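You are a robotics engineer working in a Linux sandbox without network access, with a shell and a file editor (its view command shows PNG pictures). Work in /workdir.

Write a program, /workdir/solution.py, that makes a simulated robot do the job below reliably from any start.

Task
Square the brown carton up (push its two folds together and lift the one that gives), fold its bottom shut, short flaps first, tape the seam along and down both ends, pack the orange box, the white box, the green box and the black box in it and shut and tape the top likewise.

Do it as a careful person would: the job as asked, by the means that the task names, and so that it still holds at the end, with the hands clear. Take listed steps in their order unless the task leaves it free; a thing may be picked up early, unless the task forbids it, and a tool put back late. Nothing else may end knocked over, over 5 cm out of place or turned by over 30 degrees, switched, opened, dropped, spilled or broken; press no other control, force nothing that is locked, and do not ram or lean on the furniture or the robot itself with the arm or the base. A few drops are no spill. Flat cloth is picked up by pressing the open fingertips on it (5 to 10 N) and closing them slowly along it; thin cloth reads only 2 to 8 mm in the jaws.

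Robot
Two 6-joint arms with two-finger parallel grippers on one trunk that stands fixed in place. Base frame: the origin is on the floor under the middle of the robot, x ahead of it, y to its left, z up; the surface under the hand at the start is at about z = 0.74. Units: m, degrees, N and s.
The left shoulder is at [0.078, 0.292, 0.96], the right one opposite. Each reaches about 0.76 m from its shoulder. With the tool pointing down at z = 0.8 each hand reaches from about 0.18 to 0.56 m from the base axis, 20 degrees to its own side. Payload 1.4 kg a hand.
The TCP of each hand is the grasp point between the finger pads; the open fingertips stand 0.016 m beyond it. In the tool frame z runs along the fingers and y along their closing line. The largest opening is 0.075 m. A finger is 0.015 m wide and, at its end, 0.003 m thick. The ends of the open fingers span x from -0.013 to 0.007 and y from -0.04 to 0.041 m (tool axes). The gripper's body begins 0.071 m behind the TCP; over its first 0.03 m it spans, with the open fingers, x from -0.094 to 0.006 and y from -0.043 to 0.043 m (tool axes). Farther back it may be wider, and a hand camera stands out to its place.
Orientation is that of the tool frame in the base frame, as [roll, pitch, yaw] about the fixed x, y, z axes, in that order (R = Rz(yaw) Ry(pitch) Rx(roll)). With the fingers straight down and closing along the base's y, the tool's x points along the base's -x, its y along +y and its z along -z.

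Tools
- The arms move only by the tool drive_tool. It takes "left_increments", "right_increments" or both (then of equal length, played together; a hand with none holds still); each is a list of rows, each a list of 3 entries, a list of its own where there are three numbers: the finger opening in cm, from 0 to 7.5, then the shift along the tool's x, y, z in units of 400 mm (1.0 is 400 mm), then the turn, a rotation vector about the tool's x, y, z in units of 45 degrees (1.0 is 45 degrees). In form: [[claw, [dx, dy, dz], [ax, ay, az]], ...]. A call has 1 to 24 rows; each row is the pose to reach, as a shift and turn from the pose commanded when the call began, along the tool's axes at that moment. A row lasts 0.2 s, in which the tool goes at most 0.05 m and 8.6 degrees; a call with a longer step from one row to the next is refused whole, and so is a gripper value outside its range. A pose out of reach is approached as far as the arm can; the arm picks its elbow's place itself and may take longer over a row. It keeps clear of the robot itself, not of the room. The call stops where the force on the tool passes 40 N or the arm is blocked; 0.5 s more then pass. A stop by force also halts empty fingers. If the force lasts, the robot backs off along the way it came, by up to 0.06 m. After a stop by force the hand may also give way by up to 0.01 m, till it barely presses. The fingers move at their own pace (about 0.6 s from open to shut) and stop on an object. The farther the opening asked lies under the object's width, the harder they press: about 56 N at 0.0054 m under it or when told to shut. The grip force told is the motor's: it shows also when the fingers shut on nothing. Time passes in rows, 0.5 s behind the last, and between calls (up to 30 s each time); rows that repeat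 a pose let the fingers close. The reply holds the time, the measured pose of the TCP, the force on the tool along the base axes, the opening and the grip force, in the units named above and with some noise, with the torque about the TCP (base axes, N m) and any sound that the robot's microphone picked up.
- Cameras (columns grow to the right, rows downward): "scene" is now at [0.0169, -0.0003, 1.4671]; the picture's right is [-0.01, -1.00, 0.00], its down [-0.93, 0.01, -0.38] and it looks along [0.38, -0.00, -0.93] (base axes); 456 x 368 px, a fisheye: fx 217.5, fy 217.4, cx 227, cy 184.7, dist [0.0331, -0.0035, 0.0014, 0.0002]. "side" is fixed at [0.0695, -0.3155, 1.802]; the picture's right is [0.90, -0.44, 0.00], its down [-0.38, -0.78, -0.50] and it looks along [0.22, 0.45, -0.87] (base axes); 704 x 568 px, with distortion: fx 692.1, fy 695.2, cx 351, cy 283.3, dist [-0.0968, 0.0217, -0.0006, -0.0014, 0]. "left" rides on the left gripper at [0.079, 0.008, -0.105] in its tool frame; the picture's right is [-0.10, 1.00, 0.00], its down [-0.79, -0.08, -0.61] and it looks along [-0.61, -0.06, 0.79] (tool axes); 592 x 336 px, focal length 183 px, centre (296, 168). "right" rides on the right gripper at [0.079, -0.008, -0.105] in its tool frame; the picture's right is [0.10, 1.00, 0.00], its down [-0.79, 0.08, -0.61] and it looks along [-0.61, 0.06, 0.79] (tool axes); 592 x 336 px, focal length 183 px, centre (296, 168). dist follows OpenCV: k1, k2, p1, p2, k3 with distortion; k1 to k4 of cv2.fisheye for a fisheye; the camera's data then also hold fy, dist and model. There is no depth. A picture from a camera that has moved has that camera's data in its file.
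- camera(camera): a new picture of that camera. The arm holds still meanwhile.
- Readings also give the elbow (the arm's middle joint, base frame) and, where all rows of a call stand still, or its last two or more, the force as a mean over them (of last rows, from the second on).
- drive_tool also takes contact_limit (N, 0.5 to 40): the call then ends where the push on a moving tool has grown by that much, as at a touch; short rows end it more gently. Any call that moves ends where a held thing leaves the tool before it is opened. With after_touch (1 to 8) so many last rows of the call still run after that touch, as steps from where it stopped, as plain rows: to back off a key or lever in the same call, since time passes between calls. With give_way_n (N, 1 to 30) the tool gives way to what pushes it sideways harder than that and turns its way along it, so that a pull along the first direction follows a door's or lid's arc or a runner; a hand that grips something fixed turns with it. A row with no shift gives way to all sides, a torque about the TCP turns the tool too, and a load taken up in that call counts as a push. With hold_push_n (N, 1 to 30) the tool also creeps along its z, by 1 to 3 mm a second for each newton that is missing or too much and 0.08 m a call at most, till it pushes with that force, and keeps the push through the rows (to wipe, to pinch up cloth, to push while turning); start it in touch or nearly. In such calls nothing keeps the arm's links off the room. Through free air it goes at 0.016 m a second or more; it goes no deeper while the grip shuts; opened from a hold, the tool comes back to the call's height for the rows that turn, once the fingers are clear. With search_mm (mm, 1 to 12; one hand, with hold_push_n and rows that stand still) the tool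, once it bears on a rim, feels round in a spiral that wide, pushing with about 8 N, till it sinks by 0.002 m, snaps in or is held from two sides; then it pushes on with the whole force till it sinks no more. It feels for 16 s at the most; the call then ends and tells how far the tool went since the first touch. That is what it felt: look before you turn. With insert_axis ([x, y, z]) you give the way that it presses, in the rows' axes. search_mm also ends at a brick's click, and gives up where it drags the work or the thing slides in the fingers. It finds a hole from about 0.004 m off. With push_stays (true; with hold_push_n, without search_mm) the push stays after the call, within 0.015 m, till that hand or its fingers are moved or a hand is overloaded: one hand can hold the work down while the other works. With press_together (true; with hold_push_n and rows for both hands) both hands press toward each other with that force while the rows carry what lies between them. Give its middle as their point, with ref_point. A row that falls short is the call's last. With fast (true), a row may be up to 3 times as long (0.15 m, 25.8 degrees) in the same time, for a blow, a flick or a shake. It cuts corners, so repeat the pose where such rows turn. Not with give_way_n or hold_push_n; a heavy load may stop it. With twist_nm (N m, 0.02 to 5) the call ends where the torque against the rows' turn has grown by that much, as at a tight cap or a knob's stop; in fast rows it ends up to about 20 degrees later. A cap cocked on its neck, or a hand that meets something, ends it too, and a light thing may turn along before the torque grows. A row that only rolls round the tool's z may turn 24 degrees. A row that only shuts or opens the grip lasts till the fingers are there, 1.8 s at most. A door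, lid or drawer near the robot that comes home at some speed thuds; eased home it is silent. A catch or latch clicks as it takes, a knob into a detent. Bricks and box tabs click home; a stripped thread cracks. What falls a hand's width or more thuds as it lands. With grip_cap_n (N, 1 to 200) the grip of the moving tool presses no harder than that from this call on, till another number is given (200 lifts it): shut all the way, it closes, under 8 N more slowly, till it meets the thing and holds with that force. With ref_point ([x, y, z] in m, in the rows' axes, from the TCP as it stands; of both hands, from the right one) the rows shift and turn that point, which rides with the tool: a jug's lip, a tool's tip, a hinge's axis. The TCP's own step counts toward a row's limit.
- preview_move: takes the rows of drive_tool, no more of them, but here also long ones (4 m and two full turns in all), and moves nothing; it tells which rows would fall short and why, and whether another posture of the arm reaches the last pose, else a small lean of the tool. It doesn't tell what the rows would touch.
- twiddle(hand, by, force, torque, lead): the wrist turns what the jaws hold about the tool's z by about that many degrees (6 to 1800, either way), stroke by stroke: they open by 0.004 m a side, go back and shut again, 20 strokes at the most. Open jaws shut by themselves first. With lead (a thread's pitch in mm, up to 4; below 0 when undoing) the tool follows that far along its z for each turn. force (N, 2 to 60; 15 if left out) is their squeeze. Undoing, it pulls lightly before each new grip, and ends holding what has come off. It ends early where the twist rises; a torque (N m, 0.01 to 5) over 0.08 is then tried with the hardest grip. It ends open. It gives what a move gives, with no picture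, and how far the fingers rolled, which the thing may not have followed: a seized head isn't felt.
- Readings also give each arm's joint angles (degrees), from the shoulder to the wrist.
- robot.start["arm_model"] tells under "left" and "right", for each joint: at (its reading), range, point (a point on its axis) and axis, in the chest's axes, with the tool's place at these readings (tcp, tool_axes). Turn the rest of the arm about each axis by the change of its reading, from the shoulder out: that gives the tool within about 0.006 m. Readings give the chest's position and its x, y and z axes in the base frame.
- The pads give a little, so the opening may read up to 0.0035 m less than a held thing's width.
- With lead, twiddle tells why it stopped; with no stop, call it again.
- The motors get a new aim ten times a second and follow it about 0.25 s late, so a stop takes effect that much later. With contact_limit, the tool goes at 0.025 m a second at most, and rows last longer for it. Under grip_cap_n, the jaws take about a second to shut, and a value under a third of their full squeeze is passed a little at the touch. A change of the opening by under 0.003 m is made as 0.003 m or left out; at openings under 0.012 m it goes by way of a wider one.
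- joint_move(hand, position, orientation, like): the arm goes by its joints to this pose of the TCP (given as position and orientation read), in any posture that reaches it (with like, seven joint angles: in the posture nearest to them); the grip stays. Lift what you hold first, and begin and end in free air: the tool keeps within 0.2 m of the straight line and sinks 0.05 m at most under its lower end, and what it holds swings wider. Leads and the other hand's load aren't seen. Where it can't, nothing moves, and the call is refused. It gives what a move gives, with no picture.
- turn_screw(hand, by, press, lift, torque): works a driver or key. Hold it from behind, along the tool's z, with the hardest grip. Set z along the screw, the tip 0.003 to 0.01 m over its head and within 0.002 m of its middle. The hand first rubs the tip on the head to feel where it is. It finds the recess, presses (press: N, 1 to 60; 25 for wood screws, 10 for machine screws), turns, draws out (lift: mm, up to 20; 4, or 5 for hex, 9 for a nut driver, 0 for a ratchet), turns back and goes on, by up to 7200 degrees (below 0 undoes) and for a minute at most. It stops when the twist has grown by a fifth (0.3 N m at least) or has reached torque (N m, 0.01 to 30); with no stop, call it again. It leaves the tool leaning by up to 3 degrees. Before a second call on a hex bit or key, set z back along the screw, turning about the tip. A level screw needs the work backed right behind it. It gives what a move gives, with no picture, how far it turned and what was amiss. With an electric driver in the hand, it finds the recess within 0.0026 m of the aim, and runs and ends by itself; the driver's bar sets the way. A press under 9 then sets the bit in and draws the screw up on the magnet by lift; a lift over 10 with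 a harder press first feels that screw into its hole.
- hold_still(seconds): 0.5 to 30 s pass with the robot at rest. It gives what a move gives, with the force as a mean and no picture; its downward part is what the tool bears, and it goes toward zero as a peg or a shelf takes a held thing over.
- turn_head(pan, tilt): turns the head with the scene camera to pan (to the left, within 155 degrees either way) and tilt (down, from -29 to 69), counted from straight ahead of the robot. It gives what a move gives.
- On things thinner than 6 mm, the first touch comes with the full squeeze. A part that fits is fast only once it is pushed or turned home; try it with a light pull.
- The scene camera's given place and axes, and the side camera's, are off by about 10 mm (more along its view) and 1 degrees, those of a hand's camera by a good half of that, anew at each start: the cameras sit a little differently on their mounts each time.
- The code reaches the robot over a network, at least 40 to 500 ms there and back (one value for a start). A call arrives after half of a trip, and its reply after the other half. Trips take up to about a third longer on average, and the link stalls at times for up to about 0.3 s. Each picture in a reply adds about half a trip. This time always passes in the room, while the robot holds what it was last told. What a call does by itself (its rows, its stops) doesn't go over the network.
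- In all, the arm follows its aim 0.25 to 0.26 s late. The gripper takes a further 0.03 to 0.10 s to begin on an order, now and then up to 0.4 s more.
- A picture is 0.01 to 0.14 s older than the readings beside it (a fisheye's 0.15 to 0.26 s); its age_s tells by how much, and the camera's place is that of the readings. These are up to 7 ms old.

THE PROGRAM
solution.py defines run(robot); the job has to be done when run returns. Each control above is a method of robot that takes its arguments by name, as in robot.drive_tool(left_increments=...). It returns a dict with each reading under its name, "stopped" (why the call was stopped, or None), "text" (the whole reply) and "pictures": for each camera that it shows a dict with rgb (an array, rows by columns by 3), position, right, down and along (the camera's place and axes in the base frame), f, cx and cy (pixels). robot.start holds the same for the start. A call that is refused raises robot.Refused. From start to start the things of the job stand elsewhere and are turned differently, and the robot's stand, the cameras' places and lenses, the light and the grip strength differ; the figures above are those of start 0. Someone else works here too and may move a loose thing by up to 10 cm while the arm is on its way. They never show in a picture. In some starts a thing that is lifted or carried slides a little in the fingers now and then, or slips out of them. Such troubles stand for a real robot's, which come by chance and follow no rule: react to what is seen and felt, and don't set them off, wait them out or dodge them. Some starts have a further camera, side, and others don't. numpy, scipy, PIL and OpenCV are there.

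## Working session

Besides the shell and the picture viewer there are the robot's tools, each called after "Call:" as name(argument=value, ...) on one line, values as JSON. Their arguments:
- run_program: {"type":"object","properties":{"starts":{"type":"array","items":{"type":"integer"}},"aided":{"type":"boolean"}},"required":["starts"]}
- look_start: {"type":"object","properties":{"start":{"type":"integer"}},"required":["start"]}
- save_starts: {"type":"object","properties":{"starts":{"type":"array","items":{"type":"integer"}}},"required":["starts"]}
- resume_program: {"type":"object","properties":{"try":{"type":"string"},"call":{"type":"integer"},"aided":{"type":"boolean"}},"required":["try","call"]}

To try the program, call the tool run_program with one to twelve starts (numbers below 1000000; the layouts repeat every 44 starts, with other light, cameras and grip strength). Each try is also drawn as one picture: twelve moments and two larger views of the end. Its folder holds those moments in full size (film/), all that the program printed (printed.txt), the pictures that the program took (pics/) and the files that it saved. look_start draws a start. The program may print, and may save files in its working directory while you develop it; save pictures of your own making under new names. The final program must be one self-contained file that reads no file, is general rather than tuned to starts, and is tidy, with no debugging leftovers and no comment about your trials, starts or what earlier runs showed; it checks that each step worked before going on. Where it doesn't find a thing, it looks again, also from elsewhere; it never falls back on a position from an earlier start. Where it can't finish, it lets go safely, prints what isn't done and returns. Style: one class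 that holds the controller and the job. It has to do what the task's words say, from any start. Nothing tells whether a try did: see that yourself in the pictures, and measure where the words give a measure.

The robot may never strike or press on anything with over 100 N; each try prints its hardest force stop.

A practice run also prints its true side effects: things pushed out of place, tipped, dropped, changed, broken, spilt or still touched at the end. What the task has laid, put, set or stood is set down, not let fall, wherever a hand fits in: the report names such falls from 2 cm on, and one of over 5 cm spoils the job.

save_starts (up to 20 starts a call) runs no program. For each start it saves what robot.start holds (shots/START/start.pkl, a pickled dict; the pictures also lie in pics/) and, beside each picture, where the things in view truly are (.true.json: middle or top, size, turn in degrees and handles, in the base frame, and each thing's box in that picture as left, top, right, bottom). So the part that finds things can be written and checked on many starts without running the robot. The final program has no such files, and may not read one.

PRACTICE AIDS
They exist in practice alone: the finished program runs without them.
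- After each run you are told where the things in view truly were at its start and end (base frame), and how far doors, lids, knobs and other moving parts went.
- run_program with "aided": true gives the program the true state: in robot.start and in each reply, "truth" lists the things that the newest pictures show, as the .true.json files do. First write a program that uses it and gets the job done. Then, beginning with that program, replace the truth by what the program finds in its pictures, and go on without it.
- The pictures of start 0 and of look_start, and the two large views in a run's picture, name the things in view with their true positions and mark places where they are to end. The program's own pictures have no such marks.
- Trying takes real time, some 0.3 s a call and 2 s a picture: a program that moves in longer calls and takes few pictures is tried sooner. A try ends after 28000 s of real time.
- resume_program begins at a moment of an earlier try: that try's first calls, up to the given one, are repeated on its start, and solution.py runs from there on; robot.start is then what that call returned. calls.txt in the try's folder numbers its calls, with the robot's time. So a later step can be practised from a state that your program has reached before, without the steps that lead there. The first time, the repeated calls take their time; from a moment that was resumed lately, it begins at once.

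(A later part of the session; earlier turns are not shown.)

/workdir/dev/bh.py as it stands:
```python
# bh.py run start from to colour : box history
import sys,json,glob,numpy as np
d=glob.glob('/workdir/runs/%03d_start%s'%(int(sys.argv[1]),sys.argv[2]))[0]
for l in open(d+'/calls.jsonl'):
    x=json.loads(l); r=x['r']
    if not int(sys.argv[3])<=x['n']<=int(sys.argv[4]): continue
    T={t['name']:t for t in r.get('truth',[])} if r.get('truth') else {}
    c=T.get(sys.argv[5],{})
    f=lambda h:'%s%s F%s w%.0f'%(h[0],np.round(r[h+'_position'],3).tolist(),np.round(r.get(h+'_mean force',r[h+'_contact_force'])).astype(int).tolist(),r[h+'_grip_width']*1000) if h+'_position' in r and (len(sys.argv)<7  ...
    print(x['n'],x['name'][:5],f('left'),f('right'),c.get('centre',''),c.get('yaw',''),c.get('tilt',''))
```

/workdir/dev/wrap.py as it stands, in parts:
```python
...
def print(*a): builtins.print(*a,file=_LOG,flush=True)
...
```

```bash
cd /workdir; cat src/f_boxes.py
```

```text
    # ---- The boxes. A box's place is its (x, y, yaw, underside). ----

    def find_row(self, view):
        """Places for the boxes side by side, on a bare stretch of the bench to the right of the mat."""
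        places = level_grid(0.36, -0.48, TABLE, 80, 0.005)
        bare = is_colour(cv2.blur(sample(view['rgb'], project(view, places)), (3, 3)), 'grey')
        free = (cv2.blur(bare.astype(np.float32), (79, 25)) > 0.99) & (np.abs(places[..., 0] - 0.36) < 0.07)
        if not free.any():
            raise Failure('there is no room for the boxes')
        x, y, _ = min(places[free], key=lambda place: 3 * abs(place[0] - 0.41) + abs(place[1] + 0.42))
        return [vec(x, y + 0.115 - 0.08 * i, 0, TABLE) for i in range(len(BOXES))]

    def find_box(self, colour, view, guess, reach, turn=90):
        """A box's place in a picture, within some reach of a guess, or None."""
        beyond_gun = (0.5, self.gun_home[1] + 0.6, 0, TABLE), np.ones(3)
        view = dict(view, barred=[self.placard, self.gap, beyond_gun, ((*self.gun_place, TABLE), GUN - 0.08)])
        sizes = [BOX] + [BOX_ON_SIDE] * (colour in self.dropped)
        found, score = max((fit_box(view, colour, guess, reach, turn, size) for size in sizes), key=lambda fit: fit[1])
        if score < (0.62 if colour == 'white' else 0.48):
            return None
        on_flat = self.flat is not None and covers(bounds(self.solids), found)
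        return vec(*found[:2], guess[2] + wrap(found[2] - guess[2], 180), TABLE + on_flat * FLAT[2])

    def find_boxes(self, colours):
        """Finds boxes, by preference near where they were last."""
        def find(colour, view):
            last = self.boxes.get(colour)
            searches = [(vec(0.48, -0.03, 0, TABLE), 0.32)] if last is None else [(last, 0.14), (last, 0.22)]
            found = (self.find_box(colour, view, *where) for where in searches)
            return next((place for place in found if place is not None), None)
        view = self.look('scene')
        for colour in colours:
            place = find(colour, view)
            self.boxes[colour] = self.seek(colour + ' box', functools.partial(find, colour)) if place is None else place

    def take_stock(self):
        """Finds the things on the bench, and chooses where the boxes are to wait and where the carton is to stand."""
        view = self.look('scene')
        self.placard, self.gap = find_placard(view), find_gap(view)
        tote, score = locate(view, functools.partial(box_solids, size=TOTE), 'blue', (0.5, -0.32, 0), 0.15, 10)
        self.find_flat()
        self.find_gun()
        self.gun_home = self.gun_place
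        self.find_boxes(BOXES)
        self.fixtures = [self.placard, CHEST_PLATE] + rims(*tote, TOTE) * int(score > 0.4)
        self.row = self.find_row(view)
        y = np.clip(-0.04, self.gun_home[1] - 0.47, max(self.gun_home[1] - 0.36, -0.1))
        self.spot = vec(0.382, y, np.interp(y, (-0.1, -0.04), (18, 25)))

    def obstacles(self, without):
        things = [(place, BOX) for colour, place in self.boxes.items() if colour != without]
        return things + self.fixtures + [((*self.gun_place, TABLE), GUN), bounds(self.solids)]

    def strain(self, hand, poses, opening, obstacles):
        """A cost for poses that lie near the end of the arm's range or near obstacles; infinite if they can't be had."""
        q = np.array([self.joints_for(hand, pose)[0] for pose in [(poses[0][0] + 0.052 * Z, poses[0][1]), *poses]])
        margin, bend = min((q - RANGES[:, 0]).min(), (RANGES[:, 1] - q).min()), q[:, 2].min() - self.LEAST_BEND
        if margin < 0.5 or bend < 0 or (gap := min(clearance(pose, opening, obstacles) for pose in poses)) < 0.001:
            return np.inf
        return max(1 - margin / 8, 0) * 3 + max(1 - bend / 12, 0) ** 2 * 25 + max(0.008 - gap, 0) * 400

    def at_box(self, box, tilt, lean=0, back=0, height=0.014):
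        """The pose of a hand that holds a box across, with its fingertips some way back from the box's middle."""
        frame = rot(Z, box[2])
        return tip_at(vec(*box[:2], box[3] + height) - back * frame[:, 0], frame @ rot(Y, -tilt) @ rot(X, lean) @ DOWN)

    def at_leaning_box(self, box, size, lean, *hold):
        """The same for a box that leans to its right (or left, if negative) on a lower edge."""
        (position, axes), frame = self.at_box(box, *hold), rot(Z, box[2])
        edge, turn = vec(*box[:2], box[3]) - np.sign(lean) * size[1] / 2 * frame[:, 1], rot(frame[:, 0], lean)
        return edge + turn @ (position - edge), turn @ axes

    def plan_grasps(self, colour, hands):
        """Yields (cost, action) for the ways of picking a box up and moving it."""
        obstacles, tilts = self.obstacles(colour), range(-16 if self.boxes[colour][0] < 0.5 else 0, 53, 4)
        for hand, end, lean, tilt, back in itertools.product(hands, (0, 180), (0, -8, 8, -16, 16), tilts,
                                                             (0, 0.012, 0.024, 0.034)):
            box = self.boxes[colour] + (0, 0, end, 0)
            hold = tilt, lean, back - 0.0002 * abs(tilt), 0.014 + 0.001 * max(tilt - 44, 0)
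            cost = abs(tilt) / 50 + abs(lean) / 5 + 60 * back + (hand == LEFT)
            yield (cost + self.strain(hand, [self.at_box(box, *hold)], 0.066, obstacles),
                   functools.partial(self.move_box, colour, hand, box, *hold))

    def plan_turns(self, colour, hands):
        """Yields (cost, action) for the ways of drawing a box's near end round till it points at a hand."""
        (x, y, yaw, base), obstacles = self.boxes[colour], self.obstacles(colour)
        for hand, lap, tilt, rolled, play in itertools.product(hands, (0, -180, 180), range(10, 62, 4), (0, 1), (1, 0.3)):
            way = vec(x, y) - arm_base(hand)[:2]
            askew = wrap(yaw - bearing(way), 180) + lap
            if 12 < abs(askew) < 115 and np.linalg.norm(way) + 0.021 * np.cos(np.radians(askew)) < 0.716:
                frame, side = rot(Z, bearing(way) + askew), np.sign(askew)
                pivot = vec(x, y, base + BOX[2] - 0.01) + 0.021 * frame[:, 0]
                axes = facing(hand, 0, tilt, bearing(way), 90 * rolled * side * SIDE[hand])
                overhang, poses = 0.01 * np.tan(np.radians(tilt + 14 * rolled)), []
                for turn, gap in [(0, 0.006)] + [(turn, 0) for turn in np.linspace(0, askew - 5 * side, 8)]:
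                    out = BOX[1] / 2 + 0.006 + play * (gap + overhang * abs(np.sin(np.radians(askew - turn))))
                    poses.append((*tip_on(pivot + rot(Z, -turn) @ frame @ (-0.047, -side * out, 0), axes), 0))
                cost = tilt / 30 + abs(askew) / 60 + 20 * np.linalg.norm(way) + 5 - 8 * play
                yield cost + self.strain(hand, poses, 0, obstacles), functools.partial(self.nudge_box, hand, poses)

    def plan_sweeps(self, colour, hands):
        """Yields (cost, action) for the ways of sweeping a box with the edge of the fingers toward the other arm."""
        (x, y, yaw, base), obstacles = self.boxes[colour], self.obstacles(colour)
        for hand, sweep, tilt, beyond in itertools.product(hands, (10, 6), range(52, 68, 2), np.arange(0.02, -0.012, -0.006)):
            pivot, side = arm_base(hand) * (1, 1, 0), SIDE[hand]
            way = vec(x, y, 0) - pivot
            end = pivot + rot(Z, -side * sweep) @ way
            gain = np.linalg.norm(way) - np.linalg.norm((end - arm_base(OTHER[hand]))[:2])
            if gain > 0.025 and not any(covers(obstacle, np.linspace(pivot + way, end, 4)[1:], 0.045).any()
                                        for obstacle in obstacles):
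                out, poses = np.abs(rot(Z, yaw - bearing(way))[1]) @ BOX / 2 + 0.008, []
                for turn, gap in [(0, 0.012), *((turn, 0) for turn in np.linspace(0, sweep, 4)), (sweep, 0.012)]:
                    heading = bearing(way) - side * turn
                    point = pivot + rot(Z, heading) @ (np.linalg.norm(way) + beyond, side * (out + gap), base + 0.018)
                    poses.append((*tip_at(point, facing(hand, 0, tilt, heading - 5 * side, 90)), 0))
                yield (25 - sweep / 3 - 300 * beyond + self.strain(hand, poses, 0, obstacles),
                       functools.partial(self.nudge_box, hand, poses))

    def above(self, hand, pose):
        """A pose high over another, from which the hand can swing clear of what lies on the bench."""
        return self.reaching(hand, lambda axes: (pose[0] + 0.12 * Z - 0.06 * pose[1][:, 2] * (1, 1, 0), axes), pose[1])

    def descend(self, hand, pose, gap):
        """Comes down from above to a pose, with a stop a gap short of it to get the position right."""
        self.move(**{hand: (pose[0] + (gap + 0.025) * Z, pose[1])})
        self.settle(**{hand: (pose[0] + gap * Z, pose[1])}, tolerance=0.002, tries=2)
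        self.move(**{hand: pose}, step=0.007, hold=1)

    def withdraw(self, hand):
        self.move(**{hand: [self.shifted(hand, 0.05 * Z), self.above(hand, self.aim[hand])]}, step=0.03)

    def nudge_box(self, hand, poses):
        self.swing(**{hand: (*self.above(hand, poses[0]), 0)})
        self.descend(hand, poses[0], 0.018)
        self.move(**{hand: poses}, step=0.005, hold=1)
        self.withdraw(hand)

    def holds_box(self, hand, *sizes):
        return any(abs(self.opening(hand) - size[1] + 0.001) < 0.005 for size in sizes or (BOX, BOX_ON_SIDE))

    def pick_box(self, colour, hand, box, *hold):
        """Picks a box up, after a last look at it from close by; tells if the hand holds it."""
        self.swing(**{hand: (*self.above(hand, self.at_box(box, *hold)), 6.6)}, hold=2)
        seen = self.find_box(colour, self.look(hand), box, 0.03, 20)
        if seen is None or np.linalg.norm(seen[:2] - box[:2]) > 0.015 + 0.01 * (colour in self.dropped):
            return False
        position, axes = self.at_box(seen, *hold)
        self.descend(hand, self.reaching(hand, functools.partial(tip_at, position + axes @ TIP), axes, 3, 4), 0.027)
        if self.tip(hand)[2] < box[3] + hold[3] + 0.009:
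            with contextlib.suppress(Stopped):
                self.grip(hand, 0)
            if self.holds_box(hand):
                self.move(**{hand: self.shifted(hand, 0.07 * Z - 0.06 * (seen[0] - 0.4) * X)}, step=0.025)
                return True
            self.grip(hand, OPEN)
        self.withdraw(hand)
        return False

    def set_box_down(self, colour, hand, places, tilt, back, height):
        """Carries the held box, low and on the near side of the bench, to the best of some places and sets it down.

        One that was picked up on its side is set down leaning so far that it tips onto its face.
        """
        def pose_for(place, lean):
            across = np.sign(lean) * rot(Z, place[2])[:2, 1]
            box = place + (*(BOX[1] + BOX[2]) / 2 * across, 0, -0.001)
            return self.at_leaning_box(box, BOX_ON_SIDE, lean, tilt, 0, back, height)

        def merit(choice):
            pose = pose_for(*choice)
            return min(self.margin(hand, pose) / 20, clearance(pose, 0.062, self.obstacles(colour)) / 0.01)
        place, lean = max(itertools.product(places, [0] if self.holds_box(hand, BOX) else [-46, 46]), key=merit)
        position, axes = pose_for(place, lean)
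        if self.flat is not None and self.tip(hand)[0] > 0.5:
            near = vec(position[0], np.clip(position[1], -0.14, 0.14), position[2] + 0.075)
            self.swing(**{hand: self.reaching(hand, lambda axes: (near, axes), axes)})
        self.move(**{hand: (position + 0.075 * Z, axes)})
        self.release_box(hand, (position, axes))
        self.boxes[colour] = place.copy() if lean else place
        if not lean:
            self.dropped.discard(colour)

    def release_box(self, hand, pose):
        self.descend(hand, pose, 0.012)
        flat = self.holds_box(hand, BOX)
        self.grip(hand, 6.2 if flat else 4.6, 3)
        if not flat:
            self.move(**{hand: self.shifted(hand, -0.05 * pose[1][:, 2])}, step=0.01)
        self.withdraw(hand)

    def note_drop(self, colour, hand):
        self.boxes[colour] = vec(*self.tip(hand)[:2], 0, TABLE)
        self.dropped.add(colour)

    def move_box(self, colour, hand, box, tilt, lean, *hold):
        """Takes a box to the row, or to the top of the flat carton if it needs a better grasp."""
        if hand == RIGHT and tilt < 38 or self.flat is None:
            places = [slot for slot in self.row if all(np.linalg.norm(slot[:2] - other[:2]) > 0.06
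                                                       for name, other in self.boxes.items() if name != colour)]
        else:
            frame, room = rot(Z, self.flat[2])[:2, :2], FLAT[:2] / 2 - 0.055
            relay = self.flat[:2] + frame @ np.clip(((0.38, -0.02) - self.flat[:2]) @ frame, -room, room)
            places = [vec(*relay, yaw, TABLE + FLAT[2]) for yaw in range(-40, 31, 10)]
        try:
            if self.pick_box(colour, hand, box, tilt, lean, *hold):
                self.set_box_down(colour, hand, places or self.row, tilt, *hold)
        except Stopped:
            if self.holds_box(hand):
                self.lower(hand, 0.2, 6, 0.005)
            self.note_drop(colour, hand)
            self.grip(hand, OPEN)
            self.back_off(hand)

    def line_boxes_up(self, colours=BOXES, hands=HANDS):
        """Clears boxes off the mat into a row on the right, within reach for packing."""
        def first(planner, colours, *hands):
            return cheapest(plan for colour in colours for plan in planner(colour, *hands))
        for _ in range(6 * len(colours)):
            waiting = [colour for colour in colours if not any(self.boxes[colour] is slot for slot in self.row)]
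            if not waiting:
                return
            self.find_boxes(waiting)
            relayed = [colour for colour in waiting if self.boxes[colour][3] > TABLE or self.boxes[colour][1] < -0.25]
            plans = [first(self.plan_grasps, relayed, [RIGHT]) or first(self.plan_grasps, waiting, hands)]
            if not plans[0] or plans[0][0] > 10:
                plans += [first(self.plan_turns, waiting, hands), first(self.plan_sweeps, waiting, hands)]
            if not any(plans):
                raise Failure(f'the {waiting[0]} box is out of reach')
            cheapest(filter(None, plans))[1]()
            self.park(*HANDS)
        raise Failure('the boxes could not be lined up')

    # ---- Packing ----

    # Where the boxes go in the carton: along it, the height under them, and how far they lean as they are let go.
    BERTHS = ((-0.061, 0.009, 18), (0.008, 0.007, 0), (-0.063, 0.044, 19), (-0.003, 0.039, 0))
    PACKING_HOLD = (10, 0, 0.015, 0.019)

    def at_berth(self, carton, along, base, lean):
        """The right hand's pose for a box that lies across the carton, leaning on its far edge."""
        x, y, _ = placed(vec(along, -0.012, 0), *carton)
        return self.at_leaning_box(vec(x, y, bearing(carton[1][:, 1]), TABLE + base), BOX, lean, *self.PACKING_HOLD)

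    def over_flaps(self, position, axes):
        return self.reaching(RIGHT, lambda axes: (vec(*position[:2], TABLE + 0.24), axes), axes, 3)

    def stow_box(self, carton, berth):
        """Lowers the held box between the open flaps and lets it go where it touches down."""
        frame, (position, axes) = carton[1], self.at_berth(carton, *berth)
        inward = 0.001 * berth[2] * frame[:, 0]
        over = self.over_flaps(position + inward, axes)
        beside = placed(vec(-0.08, -0.185, 0), *carton)
        self.move(right=self.reaching(RIGHT, lambda axes: (vec(*beside[:2], TABLE + 0.115), axes), axes), hold=1)
        self.move(right=[self.over_flaps(beside, axes), over], hold=2)
        self.confirm_carton()
        self.move(right=(position + inward + 0.055 * Z, axes), step=0.02)
        self.settle(right=(position + inward / 3 + 0.04 * Z, axes), tolerance=0.002, tries=2)
        self.move(right=(position + 0.014 * Z, axes), step=0.01)
        self.lower(RIGHT, 0.021, 5)
        if not self.holds_box(RIGHT, BOX) or self.pose(RIGHT)[0][2] > position[2] + 0.014:
            raise Failure('a box did not go into its place')
        self.grip(RIGHT, 5.5, 3)
        self.move(right=[self.shifted(RIGHT, -0.04 * axes[:, 2]), (over[0] - 0.05 * Z, over[1])], step=0.015, hold=1)
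        self.confirm_carton()

    def push_home(self, carton, base):
        """Pushes the box that lies at some height in the near half of the carton up to the near wall."""
        def finger(along, rise=0):
            point = carton[0] * (1, 1, 0) + carton[1] @ (along, -0.018, TABLE + max(base + BOX[2] / 2, 0.033) + rise)
            return (*tip_at(point, self.at_berth(carton, 0, 0, 15)[1]), 0)
        over, home = (*self.over_flaps(*finger(0.03)[:2]), 0), BOX[1] - LENGTH / 2 + 0.003
        self.swing(right=over)
        self.move(right=finger(0.005, 0.04), step=0.025)
        self.move(right=[finger(-0.005), finger(home)], step=0.008, hold=1)
        self.move(right=[finger(home + 0.015, 0.005), over], step=0.025)

    def lies_in_carton(self, colour):
        """Looks for a box; one that was let go over the carton and shows nowhere else is taken to be in it."""
        try:
            self.find_boxes([colour])
        except Failure:
            if not covers(bounds(self.solids), self.boxes[colour]):
                raise
        return covers(bounds(self.solids), self.boxes[colour])

    def lengthwise(self, colour):
        """A box's place, and the pose of the right hand that takes it there for packing."""
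        box = vec(*self.boxes[colour][:2], wrap(self.boxes[colour][2], 180), TABLE)
        return box, self.at_box(box, *self.PACKING_HOLD)

    def bring_back(self, colour, carton):
        """Takes a box that has strayed back to the row, after getting the carton out of the way if need be."""
        if not cheapest(self.plan_grasps(colour, [RIGHT])):
            self.slide_carton((*carton[0][:2], bearing(carton[1][:, 0])), self.spot + 0.05 * Y, WIDTH, 0.072)
            self.find_carton(upright, ALL_UP)
        self.line_boxes_up([colour], [RIGHT])
        self.find_boxes([colour])

    def load_box(self, colour, carton, berth):
        """Takes a box into the carton, or back to where it lay if it doesn't go in."""
        box, pose = self.lengthwise(colour)
        try:
            picked = self.pick_box(colour, RIGHT, box, *self.PACKING_HOLD)
            if picked:
                self.stow_box(carton, berth)
        except Failure:
            if self.holds_box(RIGHT):
                self.back_off(RIGHT)
                self.swing(right=self.above(RIGHT, pose))
                self.release_box(RIGHT, pose)
            self.note_drop(colour, RIGHT)
            raise
        if not picked:
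            raise Failure(f'the {colour} box was missed')

    def pack_box(self, colour, berth):
        carton = self.place_carton(upright, ALL_UP)
        if colour in self.boxes and not self.lies_in_carton(colour):
            if colour in self.dropped or self.strain(RIGHT, self.lengthwise(colour)[1:], 0.066, self.obstacles(colour)) > 2.5:
                self.bring_back(colour, carton)
                carton = self.place_carton(upright, ALL_UP)
            self.load_box(colour, carton, berth)
        self.boxes.pop(colour, None)
        if berth[2]:
            self.push_home(carton, berth[1])
        self.park(RIGHT)
```

```bash
cd /workdir; python3 - <<'E'
import json
p=None
for l in open('/workdir/runs/093_start321/calls.jsonl'):
    x=json.loads(l); r=x['r']
    T={t['name']:t for t in r.get('truth',[])} if r.get('truth') else {}
    c=T.get('blue case')
    if c:
        k=(c['centre'],c.get('yaw'))
        if k!=p: print(x['n'],x['name'],k, r.get('right_position'))
        p=k
E
python3 dev/bh.py 93 321 395 450 "green box" r | cut -c1-150; grep -a "^#4[0-4][0-9]" runs/093_start321/log.txt | cut -c1-200 | head -40
```

```text
1 turn_head ([0.5, -0.272, 0.761], -90.0) [0.3107, -0.1227, 0.9738]
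138 drive_tool ([0.552, -0.285, 0.761], -99.0) [0.4273, -0.1534, 0.763]
395 drive  r[0.164, -0.521, 1.014] F[0, -1, 2] w55 [0.321, -0.464, 0.757] 0.0 0
396 camer   [0.321, -0.464, 0.757] 0.0 0
397 camer   [0.321, -0.464, 0.757] 0.0 0
398 drive  r[0.288, -0.474, 0.899] F[0, 0, 1] w66 [0.321, -0.464, 0.757] 0.0 0
399 camer   [0.321, -0.464, 0.757] 0.0 0
400 drive  r[0.297, -0.472, 0.832] F[-1, 0, -1] w66 [0.321, -0.464, 0.757] 0.0 0
401 drive  r[0.302, -0.476, 0.806] F[-1, 1, 1] w66 [0.321, -0.464, 0.757] 0.0 0
402 drive  r[0.302, -0.476, 0.779] F[0, 0, 1] w66 [0.321, -0.464, 0.757] 0.0 0
403 drive  r[0.301, -0.477, 0.779] F[-1, 1, 2] w46 [0.321, -0.462, 0.757] 0.0 0
404 drive  r[0.311, -0.48, 0.848] F[0, 0, -2] w46 [0.329, -0.466, 0.825] 0.0 1
405 drive  r[0.385, -0.243, 0.853] F[-2, 0, -1] w46 [0.376, -0.232, 0.839] 117.0 18
406 drive  r[0.377, -0.202, 0.984] F[-2, -1, -1] w0 [0.375, -0.255, 0.757] 127.0 0
407 drive  r[0.377, -0.202, 0.984] F[0, 0, 0] w0 [0.375, -0.255, 0.757] 127.0 0
408 drive  r[0.381, -0.201, 1.002] F[0, 1, -1] w0 [0.375, -0.255, 0.757] 127.0 0
409 drive  r[0.38, -0.202, 1.003] F[0, 0, -1] w0 [0.375, -0.255, 0.757] 127.0 0
410 drive  r[0.381, -0.205, 1.003] F[2, 1, -1] w0 [0.375, -0.255, 0.757] 127.0 0
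411 drive  r[0.38, -0.205, 1.003] F[2, 2, 1] w0 [0.375, -0.255, 0.757] 127.0 0
412 drive  r[0.382, -0.21, 1.003] F[3, 1, 0] w0 [0.375, -0.255, 0.757] 127.0 0
413 drive  r[0.382, -0.21, 1.003] F[2, 1, 1] w0 [0.375, -0.255, 0.757] 127.0 0
414 drive  r[0.383, -0.216, 1.003] F[1, 0, 0] w0 [0.375, -0.255, 0.757] 127.0 0
415 drive  r[0.383, -0.217, 1.003] F[2, 1, 0] w0 [0.375, -0.255, 0.757] 127.0 0
416 drive  r[0.386, -0.236, 1.003] F[3, 1, 1] w0 [0.375, -0.255, 0.757] 127.0 0
417 joint  r[0.386, -0.236, 1.003] F[2, 0, 1] w0 [0.375, -0.255, 0.757] 127.0 0
418 joint  r[0.386, -0.237, 1.003] F[3, 1, 1] w0 [0.375, -0.255, 0.757] 127.0 0
419 drive  r[0.168, -0.516, 1.014] F[1, -1, 1] w0 [0.375, -0.255, 0.757] 127.0 0
420 drive  r[0.162, -0.519, 1.013] F[2, -2, 1] w0 [0.375, -0.255, 0.757] 127.0 0
421 drive  r[0.163, -0.519, 1.013] F[2, -1, 2] w0 [0.375, -0.255, 0.757] 127.0 0
422 camer   [0.375, -0.255, 0.757] 127.0 0
423 camer   [0.375, -0.255, 0.757] 127.0 0
424 camer   [0.375, -0.255, 0.757] 127.0 0
425 drive  r[0.309, -0.196, 0.897] F[1, 1, 0] w66 [0.375, -0.255, 0.757] 127.0 0
426 camer   [0.375, -0.255, 0.757] 127.0 0
427 drive  r[0.346, -0.227, 0.832] F[-1, 0, 1] w66 [0.375, -0.255, 0.757] 127.0 0
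428 drive  r[0.348, -0.224, 0.809] F[0, 1, 1] w66 [0.375, -0.255, 0.757] 127.0 0
429 drive  r[0.348, -0.222, 0.807] F[0, 0, 1] w66 [0.375, -0.255, 0.757] 127.0 0
430 drive  r[0.348, -0.222, 0.781] F[-2, -1, 0] w66 [0.375, -0.255, 0.757] 127.0 0
431 drive  r[0.35, -0.222, 0.782] F[-2, 0, 5] w51 [0.376, -0.256, 0.757] 129.0 1
432 drive  r[0.35, -0.222, 0.85] F[0, 0, -3] w48 [0.379, -0.255, 0.82] 134.0 4
433 drive  r[0.316, -0.401, 0.855] F[-1, 0, 0] w48 [0.349, -0.406, 0.819] 153.0 1
434 drive  r[0.317, -0.401, 0.852] F[0, 0, 1] w48 [0.35, -0.406, 0.816] 154.0 1
435 drive  r[0.317, -0.401, 0.852] F[-1, 0, 1] w48 [0.35, -0.406, 0.816] 154.0 1
436 drive  r[0.318, -0.401, 0.847] F[-1, 0, 1] w48 [0.351, -0.406, 0.811] 154.0 1
437 drive  r[0.317, -0.401, 0.841] F[0, 0, 1] w48 [0.351, -0.406, 0.805] 154.0 1
438 drive  r[0.317, -0.401, 0.837] F[0, 0, 1] w48 [0.351, -0.406, 0.802] 154.0 1
439 drive  r[0.317, -0.401, 0.837] F[-1, 0, 2] w48 [0.351, -0.406, 0.802] 154.0 1
440 drive  r[0.319, -0.402, 0.839] F[0, 0, 1] w60 [0.35, -0.406, 0.791] 154.0 0
441 drive  r[0.319, -0.402, 0.839] F[0, 0, -1] w60 [0.35, -0.406, 0.791] 154.0 0
442 drive  r[0.319, -0.402, 0.839] F[0, 0, -1] w60 [0.35, -0.406, 0.791] 154.0 0
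443 drive  r[0.319, -0.402, 0.839] F[0, 1, 0] w60 [0.35, -0.406, 0.791] 154.0 0
444 drive  r[0.324, -0.409, 0.873] F[1, 1, -2] w60 [0.35, -0.406, 0.791] 154.0 0
445 drive  r[0.321, -0.407, 0.87] F[0, 0, -2] w60 [0.35, -0.406, 0.791] 154.0 0
446 drive  r[0.326, -0.416, 0.914] F[0, 1, -1] w60 [0.35, -0.406, 0.791] 154.0 0
447 drive  r[0.322, -0.414, 0.911] F[1, 0, -1] w60 [0.35, -0.406, 0.791] 154.0 0
448 drive  r[0.327, -0.425, 0.966] F[1, 1, -1] w60 [0.35, -0.406, 0.791] 154.0 0
449 drive  r[0.323, -0.422, 0.962] F[0, 1, 0] w60 [0.35, -0.406, 0.791] 154.0 0
450 drive  r[0.328, -0.446, 1.026] F[0, 1, -1] w60 [0.35, -0.406, 0.791] 154.0 0
#406 STOPPED stopped in row 6 (right hand): the held thing left the tool; the commanded pose is now the measured one
#406 heard thud
#406 FAILED green | stopped in row 6 (right hand): the held thing left the tool; the commanded pose is now the | play<play<move<stow_box<stow_box<load_box<pack_box
#406  l[0.176 0.514 1.002] F[-1.  0. -0.] r[ 0.376 -0.204  0.964] F[-2. -1. -1.] backB=90 leftB=91 right wall=89 [0.339, 0.008, 0.787] 29.0 90
#433 right hand out of reach,  row 9 (row 9: the arm would meet the robot's body; short by 0.016 m and 2.0 degrees)
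#435 right hand out of reach,  row 1 (row 1: the arm would meet the robot's body; short by 0.005 m and 0.0 degrees)
#435 FAILED green | right hand out of reach, approached as far as the arm can | play<play<move<lower<move_box<line_boxes_up<bring_back<bring_back<pack_box
#435  l[0.178 0.512 1.002] F[-1. -1.  1.] r[ 0.332 -0.397  0.824] F[-1.  0.  1.] backB=90 leftB=91 [0.339, 0.008, 0.787] 29.0 90
#439 right hand out of reach,  row 1 (row 1: the arm would meet the robot's body; short by 0.005 m and 0.0 degrees)
#442 right hand out of reach,  row 1 (row 1: the arm would meet the robot's body; short by 0.021 m and 1.0 degrees)
```

```bash
cd /workdir; python3 dev/bh.py 93 341 40 70 "green box" r | cut -c1-150; grep -a "^#[4-6][0-9] " runs/093_start341/log.txt | cut -c1-200 | head -30; ls runs/093_start341 runs/093_start341/pics | head -60
```

```text
40 camer   [0.591, 0.084, 0.757] 175.0 0
41 drive  r[0.558, -0.096, 0.887] F[-4, -2, -1] w66 [0.591, 0.084, 0.757] 175.0 0
42 camer   [0.591, 0.084, 0.757] 175.0 0
43 drive  r[0.581, -0.12, 0.82] F[-3, -2, 1] w66 [0.591, 0.084, 0.757] 175.0 0
44 drive  r[0.586, -0.119, 0.795] F[-2, -1, 0] w66 [0.591, 0.084, 0.757] 175.0 0
45 drive  r[0.589, -0.121, 0.793] F[-2, 0, 1] w66 [0.591, 0.084, 0.757] 175.0 0
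46 drive  r[0.588, -0.121, 0.769] F[-2, 0, -1] w66 [0.591, 0.084, 0.757] 175.0 0
47 drive  r[0.588, -0.12, 0.769] F[-1, 0, 4] w46 [0.591, 0.084, 0.757] 175.0 0
48 drive  r[0.579, -0.121, 0.833] F[3, 0, -3] w46 [0.591, 0.084, 0.757] 175.0 0
49 drive  r[0.368, -0.141, 0.836] F[2, 2, -1] w46 [0.591, 0.084, 0.757] 175.0 0
50 drive  r[0.371, -0.305, 0.839] F[2, 0, -1] w46 [0.591, 0.084, 0.757] 175.0 0
51 drive  r[0.367, -0.302, 0.8] F[0, 0, 0] w46 [0.591, 0.084, 0.757] 175.0 0
52 drive  r[0.37, -0.303, 0.775] F[0, -1, 0] w46 [0.591, 0.084, 0.757] 175.0 0
53 drive  r[0.374, -0.302, 0.776] F[0, 0, 0] w46 [0.591, 0.084, 0.757] 175.0 0
54 drive  r[0.372, -0.303, 0.768] F[-1, 2, 4] w46 [0.591, 0.084, 0.757] 175.0 0
55 drive  r[0.37, -0.303, 0.767] F[-10, 0, 20] w46 [0.591, 0.084, 0.757] 175.0 0
56 drive  r[0.371, -0.303, 0.767] F[-17, 0, 37] w46 [0.591, 0.084, 0.757] 175.0 0
57 drive  r[0.372, -0.303, 0.768] F[-17, 1, 37] w46 [0.591, 0.084, 0.757] 175.0 0
58 drive  r[0.372, -0.303, 0.769] F[-1, 0, 0] w58 [0.591, 0.084, 0.757] 175.0 0
59 drive  r[0.372, -0.303, 0.769] F[1, 1, -1] w58 [0.591, 0.084, 0.757] 175.0 0
60 drive  r[0.364, -0.302, 0.783] F[1, -1, -1] w58 [0.591, 0.084, 0.757] 175.0 0
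61 drive  r[0.362, -0.302, 0.782] F[1, -1, -1] w58 [0.591, 0.084, 0.757] 175.0 0
62 drive  r[0.367, -0.307, 0.813] F[0, 1, -1] w58 [0.591, 0.084, 0.757] 175.0 0
63 drive  r[0.36, -0.307, 0.81] F[0, 0, -1] w58 [0.591, 0.084, 0.757] 175.0 0
64 drive  r[0.365, -0.312, 0.85] F[0, 1, -1] w58 [0.591, 0.084, 0.757] 175.0 0
65 drive  r[0.36, -0.312, 0.848] F[-1, 1, -1] w58 [0.591, 0.084, 0.757] 175.0 0
66 drive  r[0.364, -0.321, 0.898] F[0, 0, -1] w58 [0.591, 0.084, 0.757] 175.0 0
67 drive  r[0.359, -0.32, 0.895] F[1, 0, -1] w58 [0.591, 0.084, 0.757] 175.0 0
68 drive  r[0.366, -0.34, 0.999] F[0, 0, -1] w58 [0.591, 0.084, 0.757] 175.0 0
69 joint  r[0.359, -0.338, 0.997] F[-1, 1, -2] w58 [0.591, 0.084, 0.757] 175.0 0
70 joint  r[0.358, -0.34, 1.0] F[0, 0, -3] w58 [0.591, 0.084, 0.757] 175.0 0
#54 STOPPED stopped in row 3 (right hand): the force on the tool passed its limit at 41 N (the readings are from after the
#56 STOPPED stopped in row 3 (right hand): the force on the tool passed its limit at 45 N (the readings are from after the
#56 FAILED lined | stopped in row 3 (right hand): the force on the tool passed its limit at 45 N (the reading | play<play<move<lower<move_box<line_boxes_up
#56  l[0.167 0.515 0.996] F[-1.  1. -1.] r[ 0.379 -0.306  0.756] F[-17.  -0.  37.]  [0.355, 0.135, 0.742] -90.0 0
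#57 STOPPED stopped in row 3 (right hand): the force on the tool passed its limit at 42 N (the readings are from after the
runs/093_start341:
calls.jsonl
calls.txt
film
film.png
log.txt
pics
printed.txt
solution.py
states.pkl
views.pkl

runs/093_start341/pics:
000_left.json
000_left.png
000_right.json
000_right.png
000_scene.json
000_scene.png
000_side.json
000_side.png
004_scene.json
004_scene.png
006_left.json
006_left.png
009_left.json
009_left.png
012_left.json
012_left.png
014_left.json
014_left.png
017_left.json
017_left.png
019_left.json
019_left.png
022_left.json
022_left.png
026_right.json
026_right.png
029_right.json
029_right.png
031_right.json
031_right.png
034_right.json
034_right.png
036_right.json
036_right.png
039_right.json
039_right.png
041_right.json
041_right.png
044_scene.json
044_scene.png
045_scene.json
045_scene.png
046_scene.json
046_scene.png
047_scene.json
047_scene.png
048_scene.json
```

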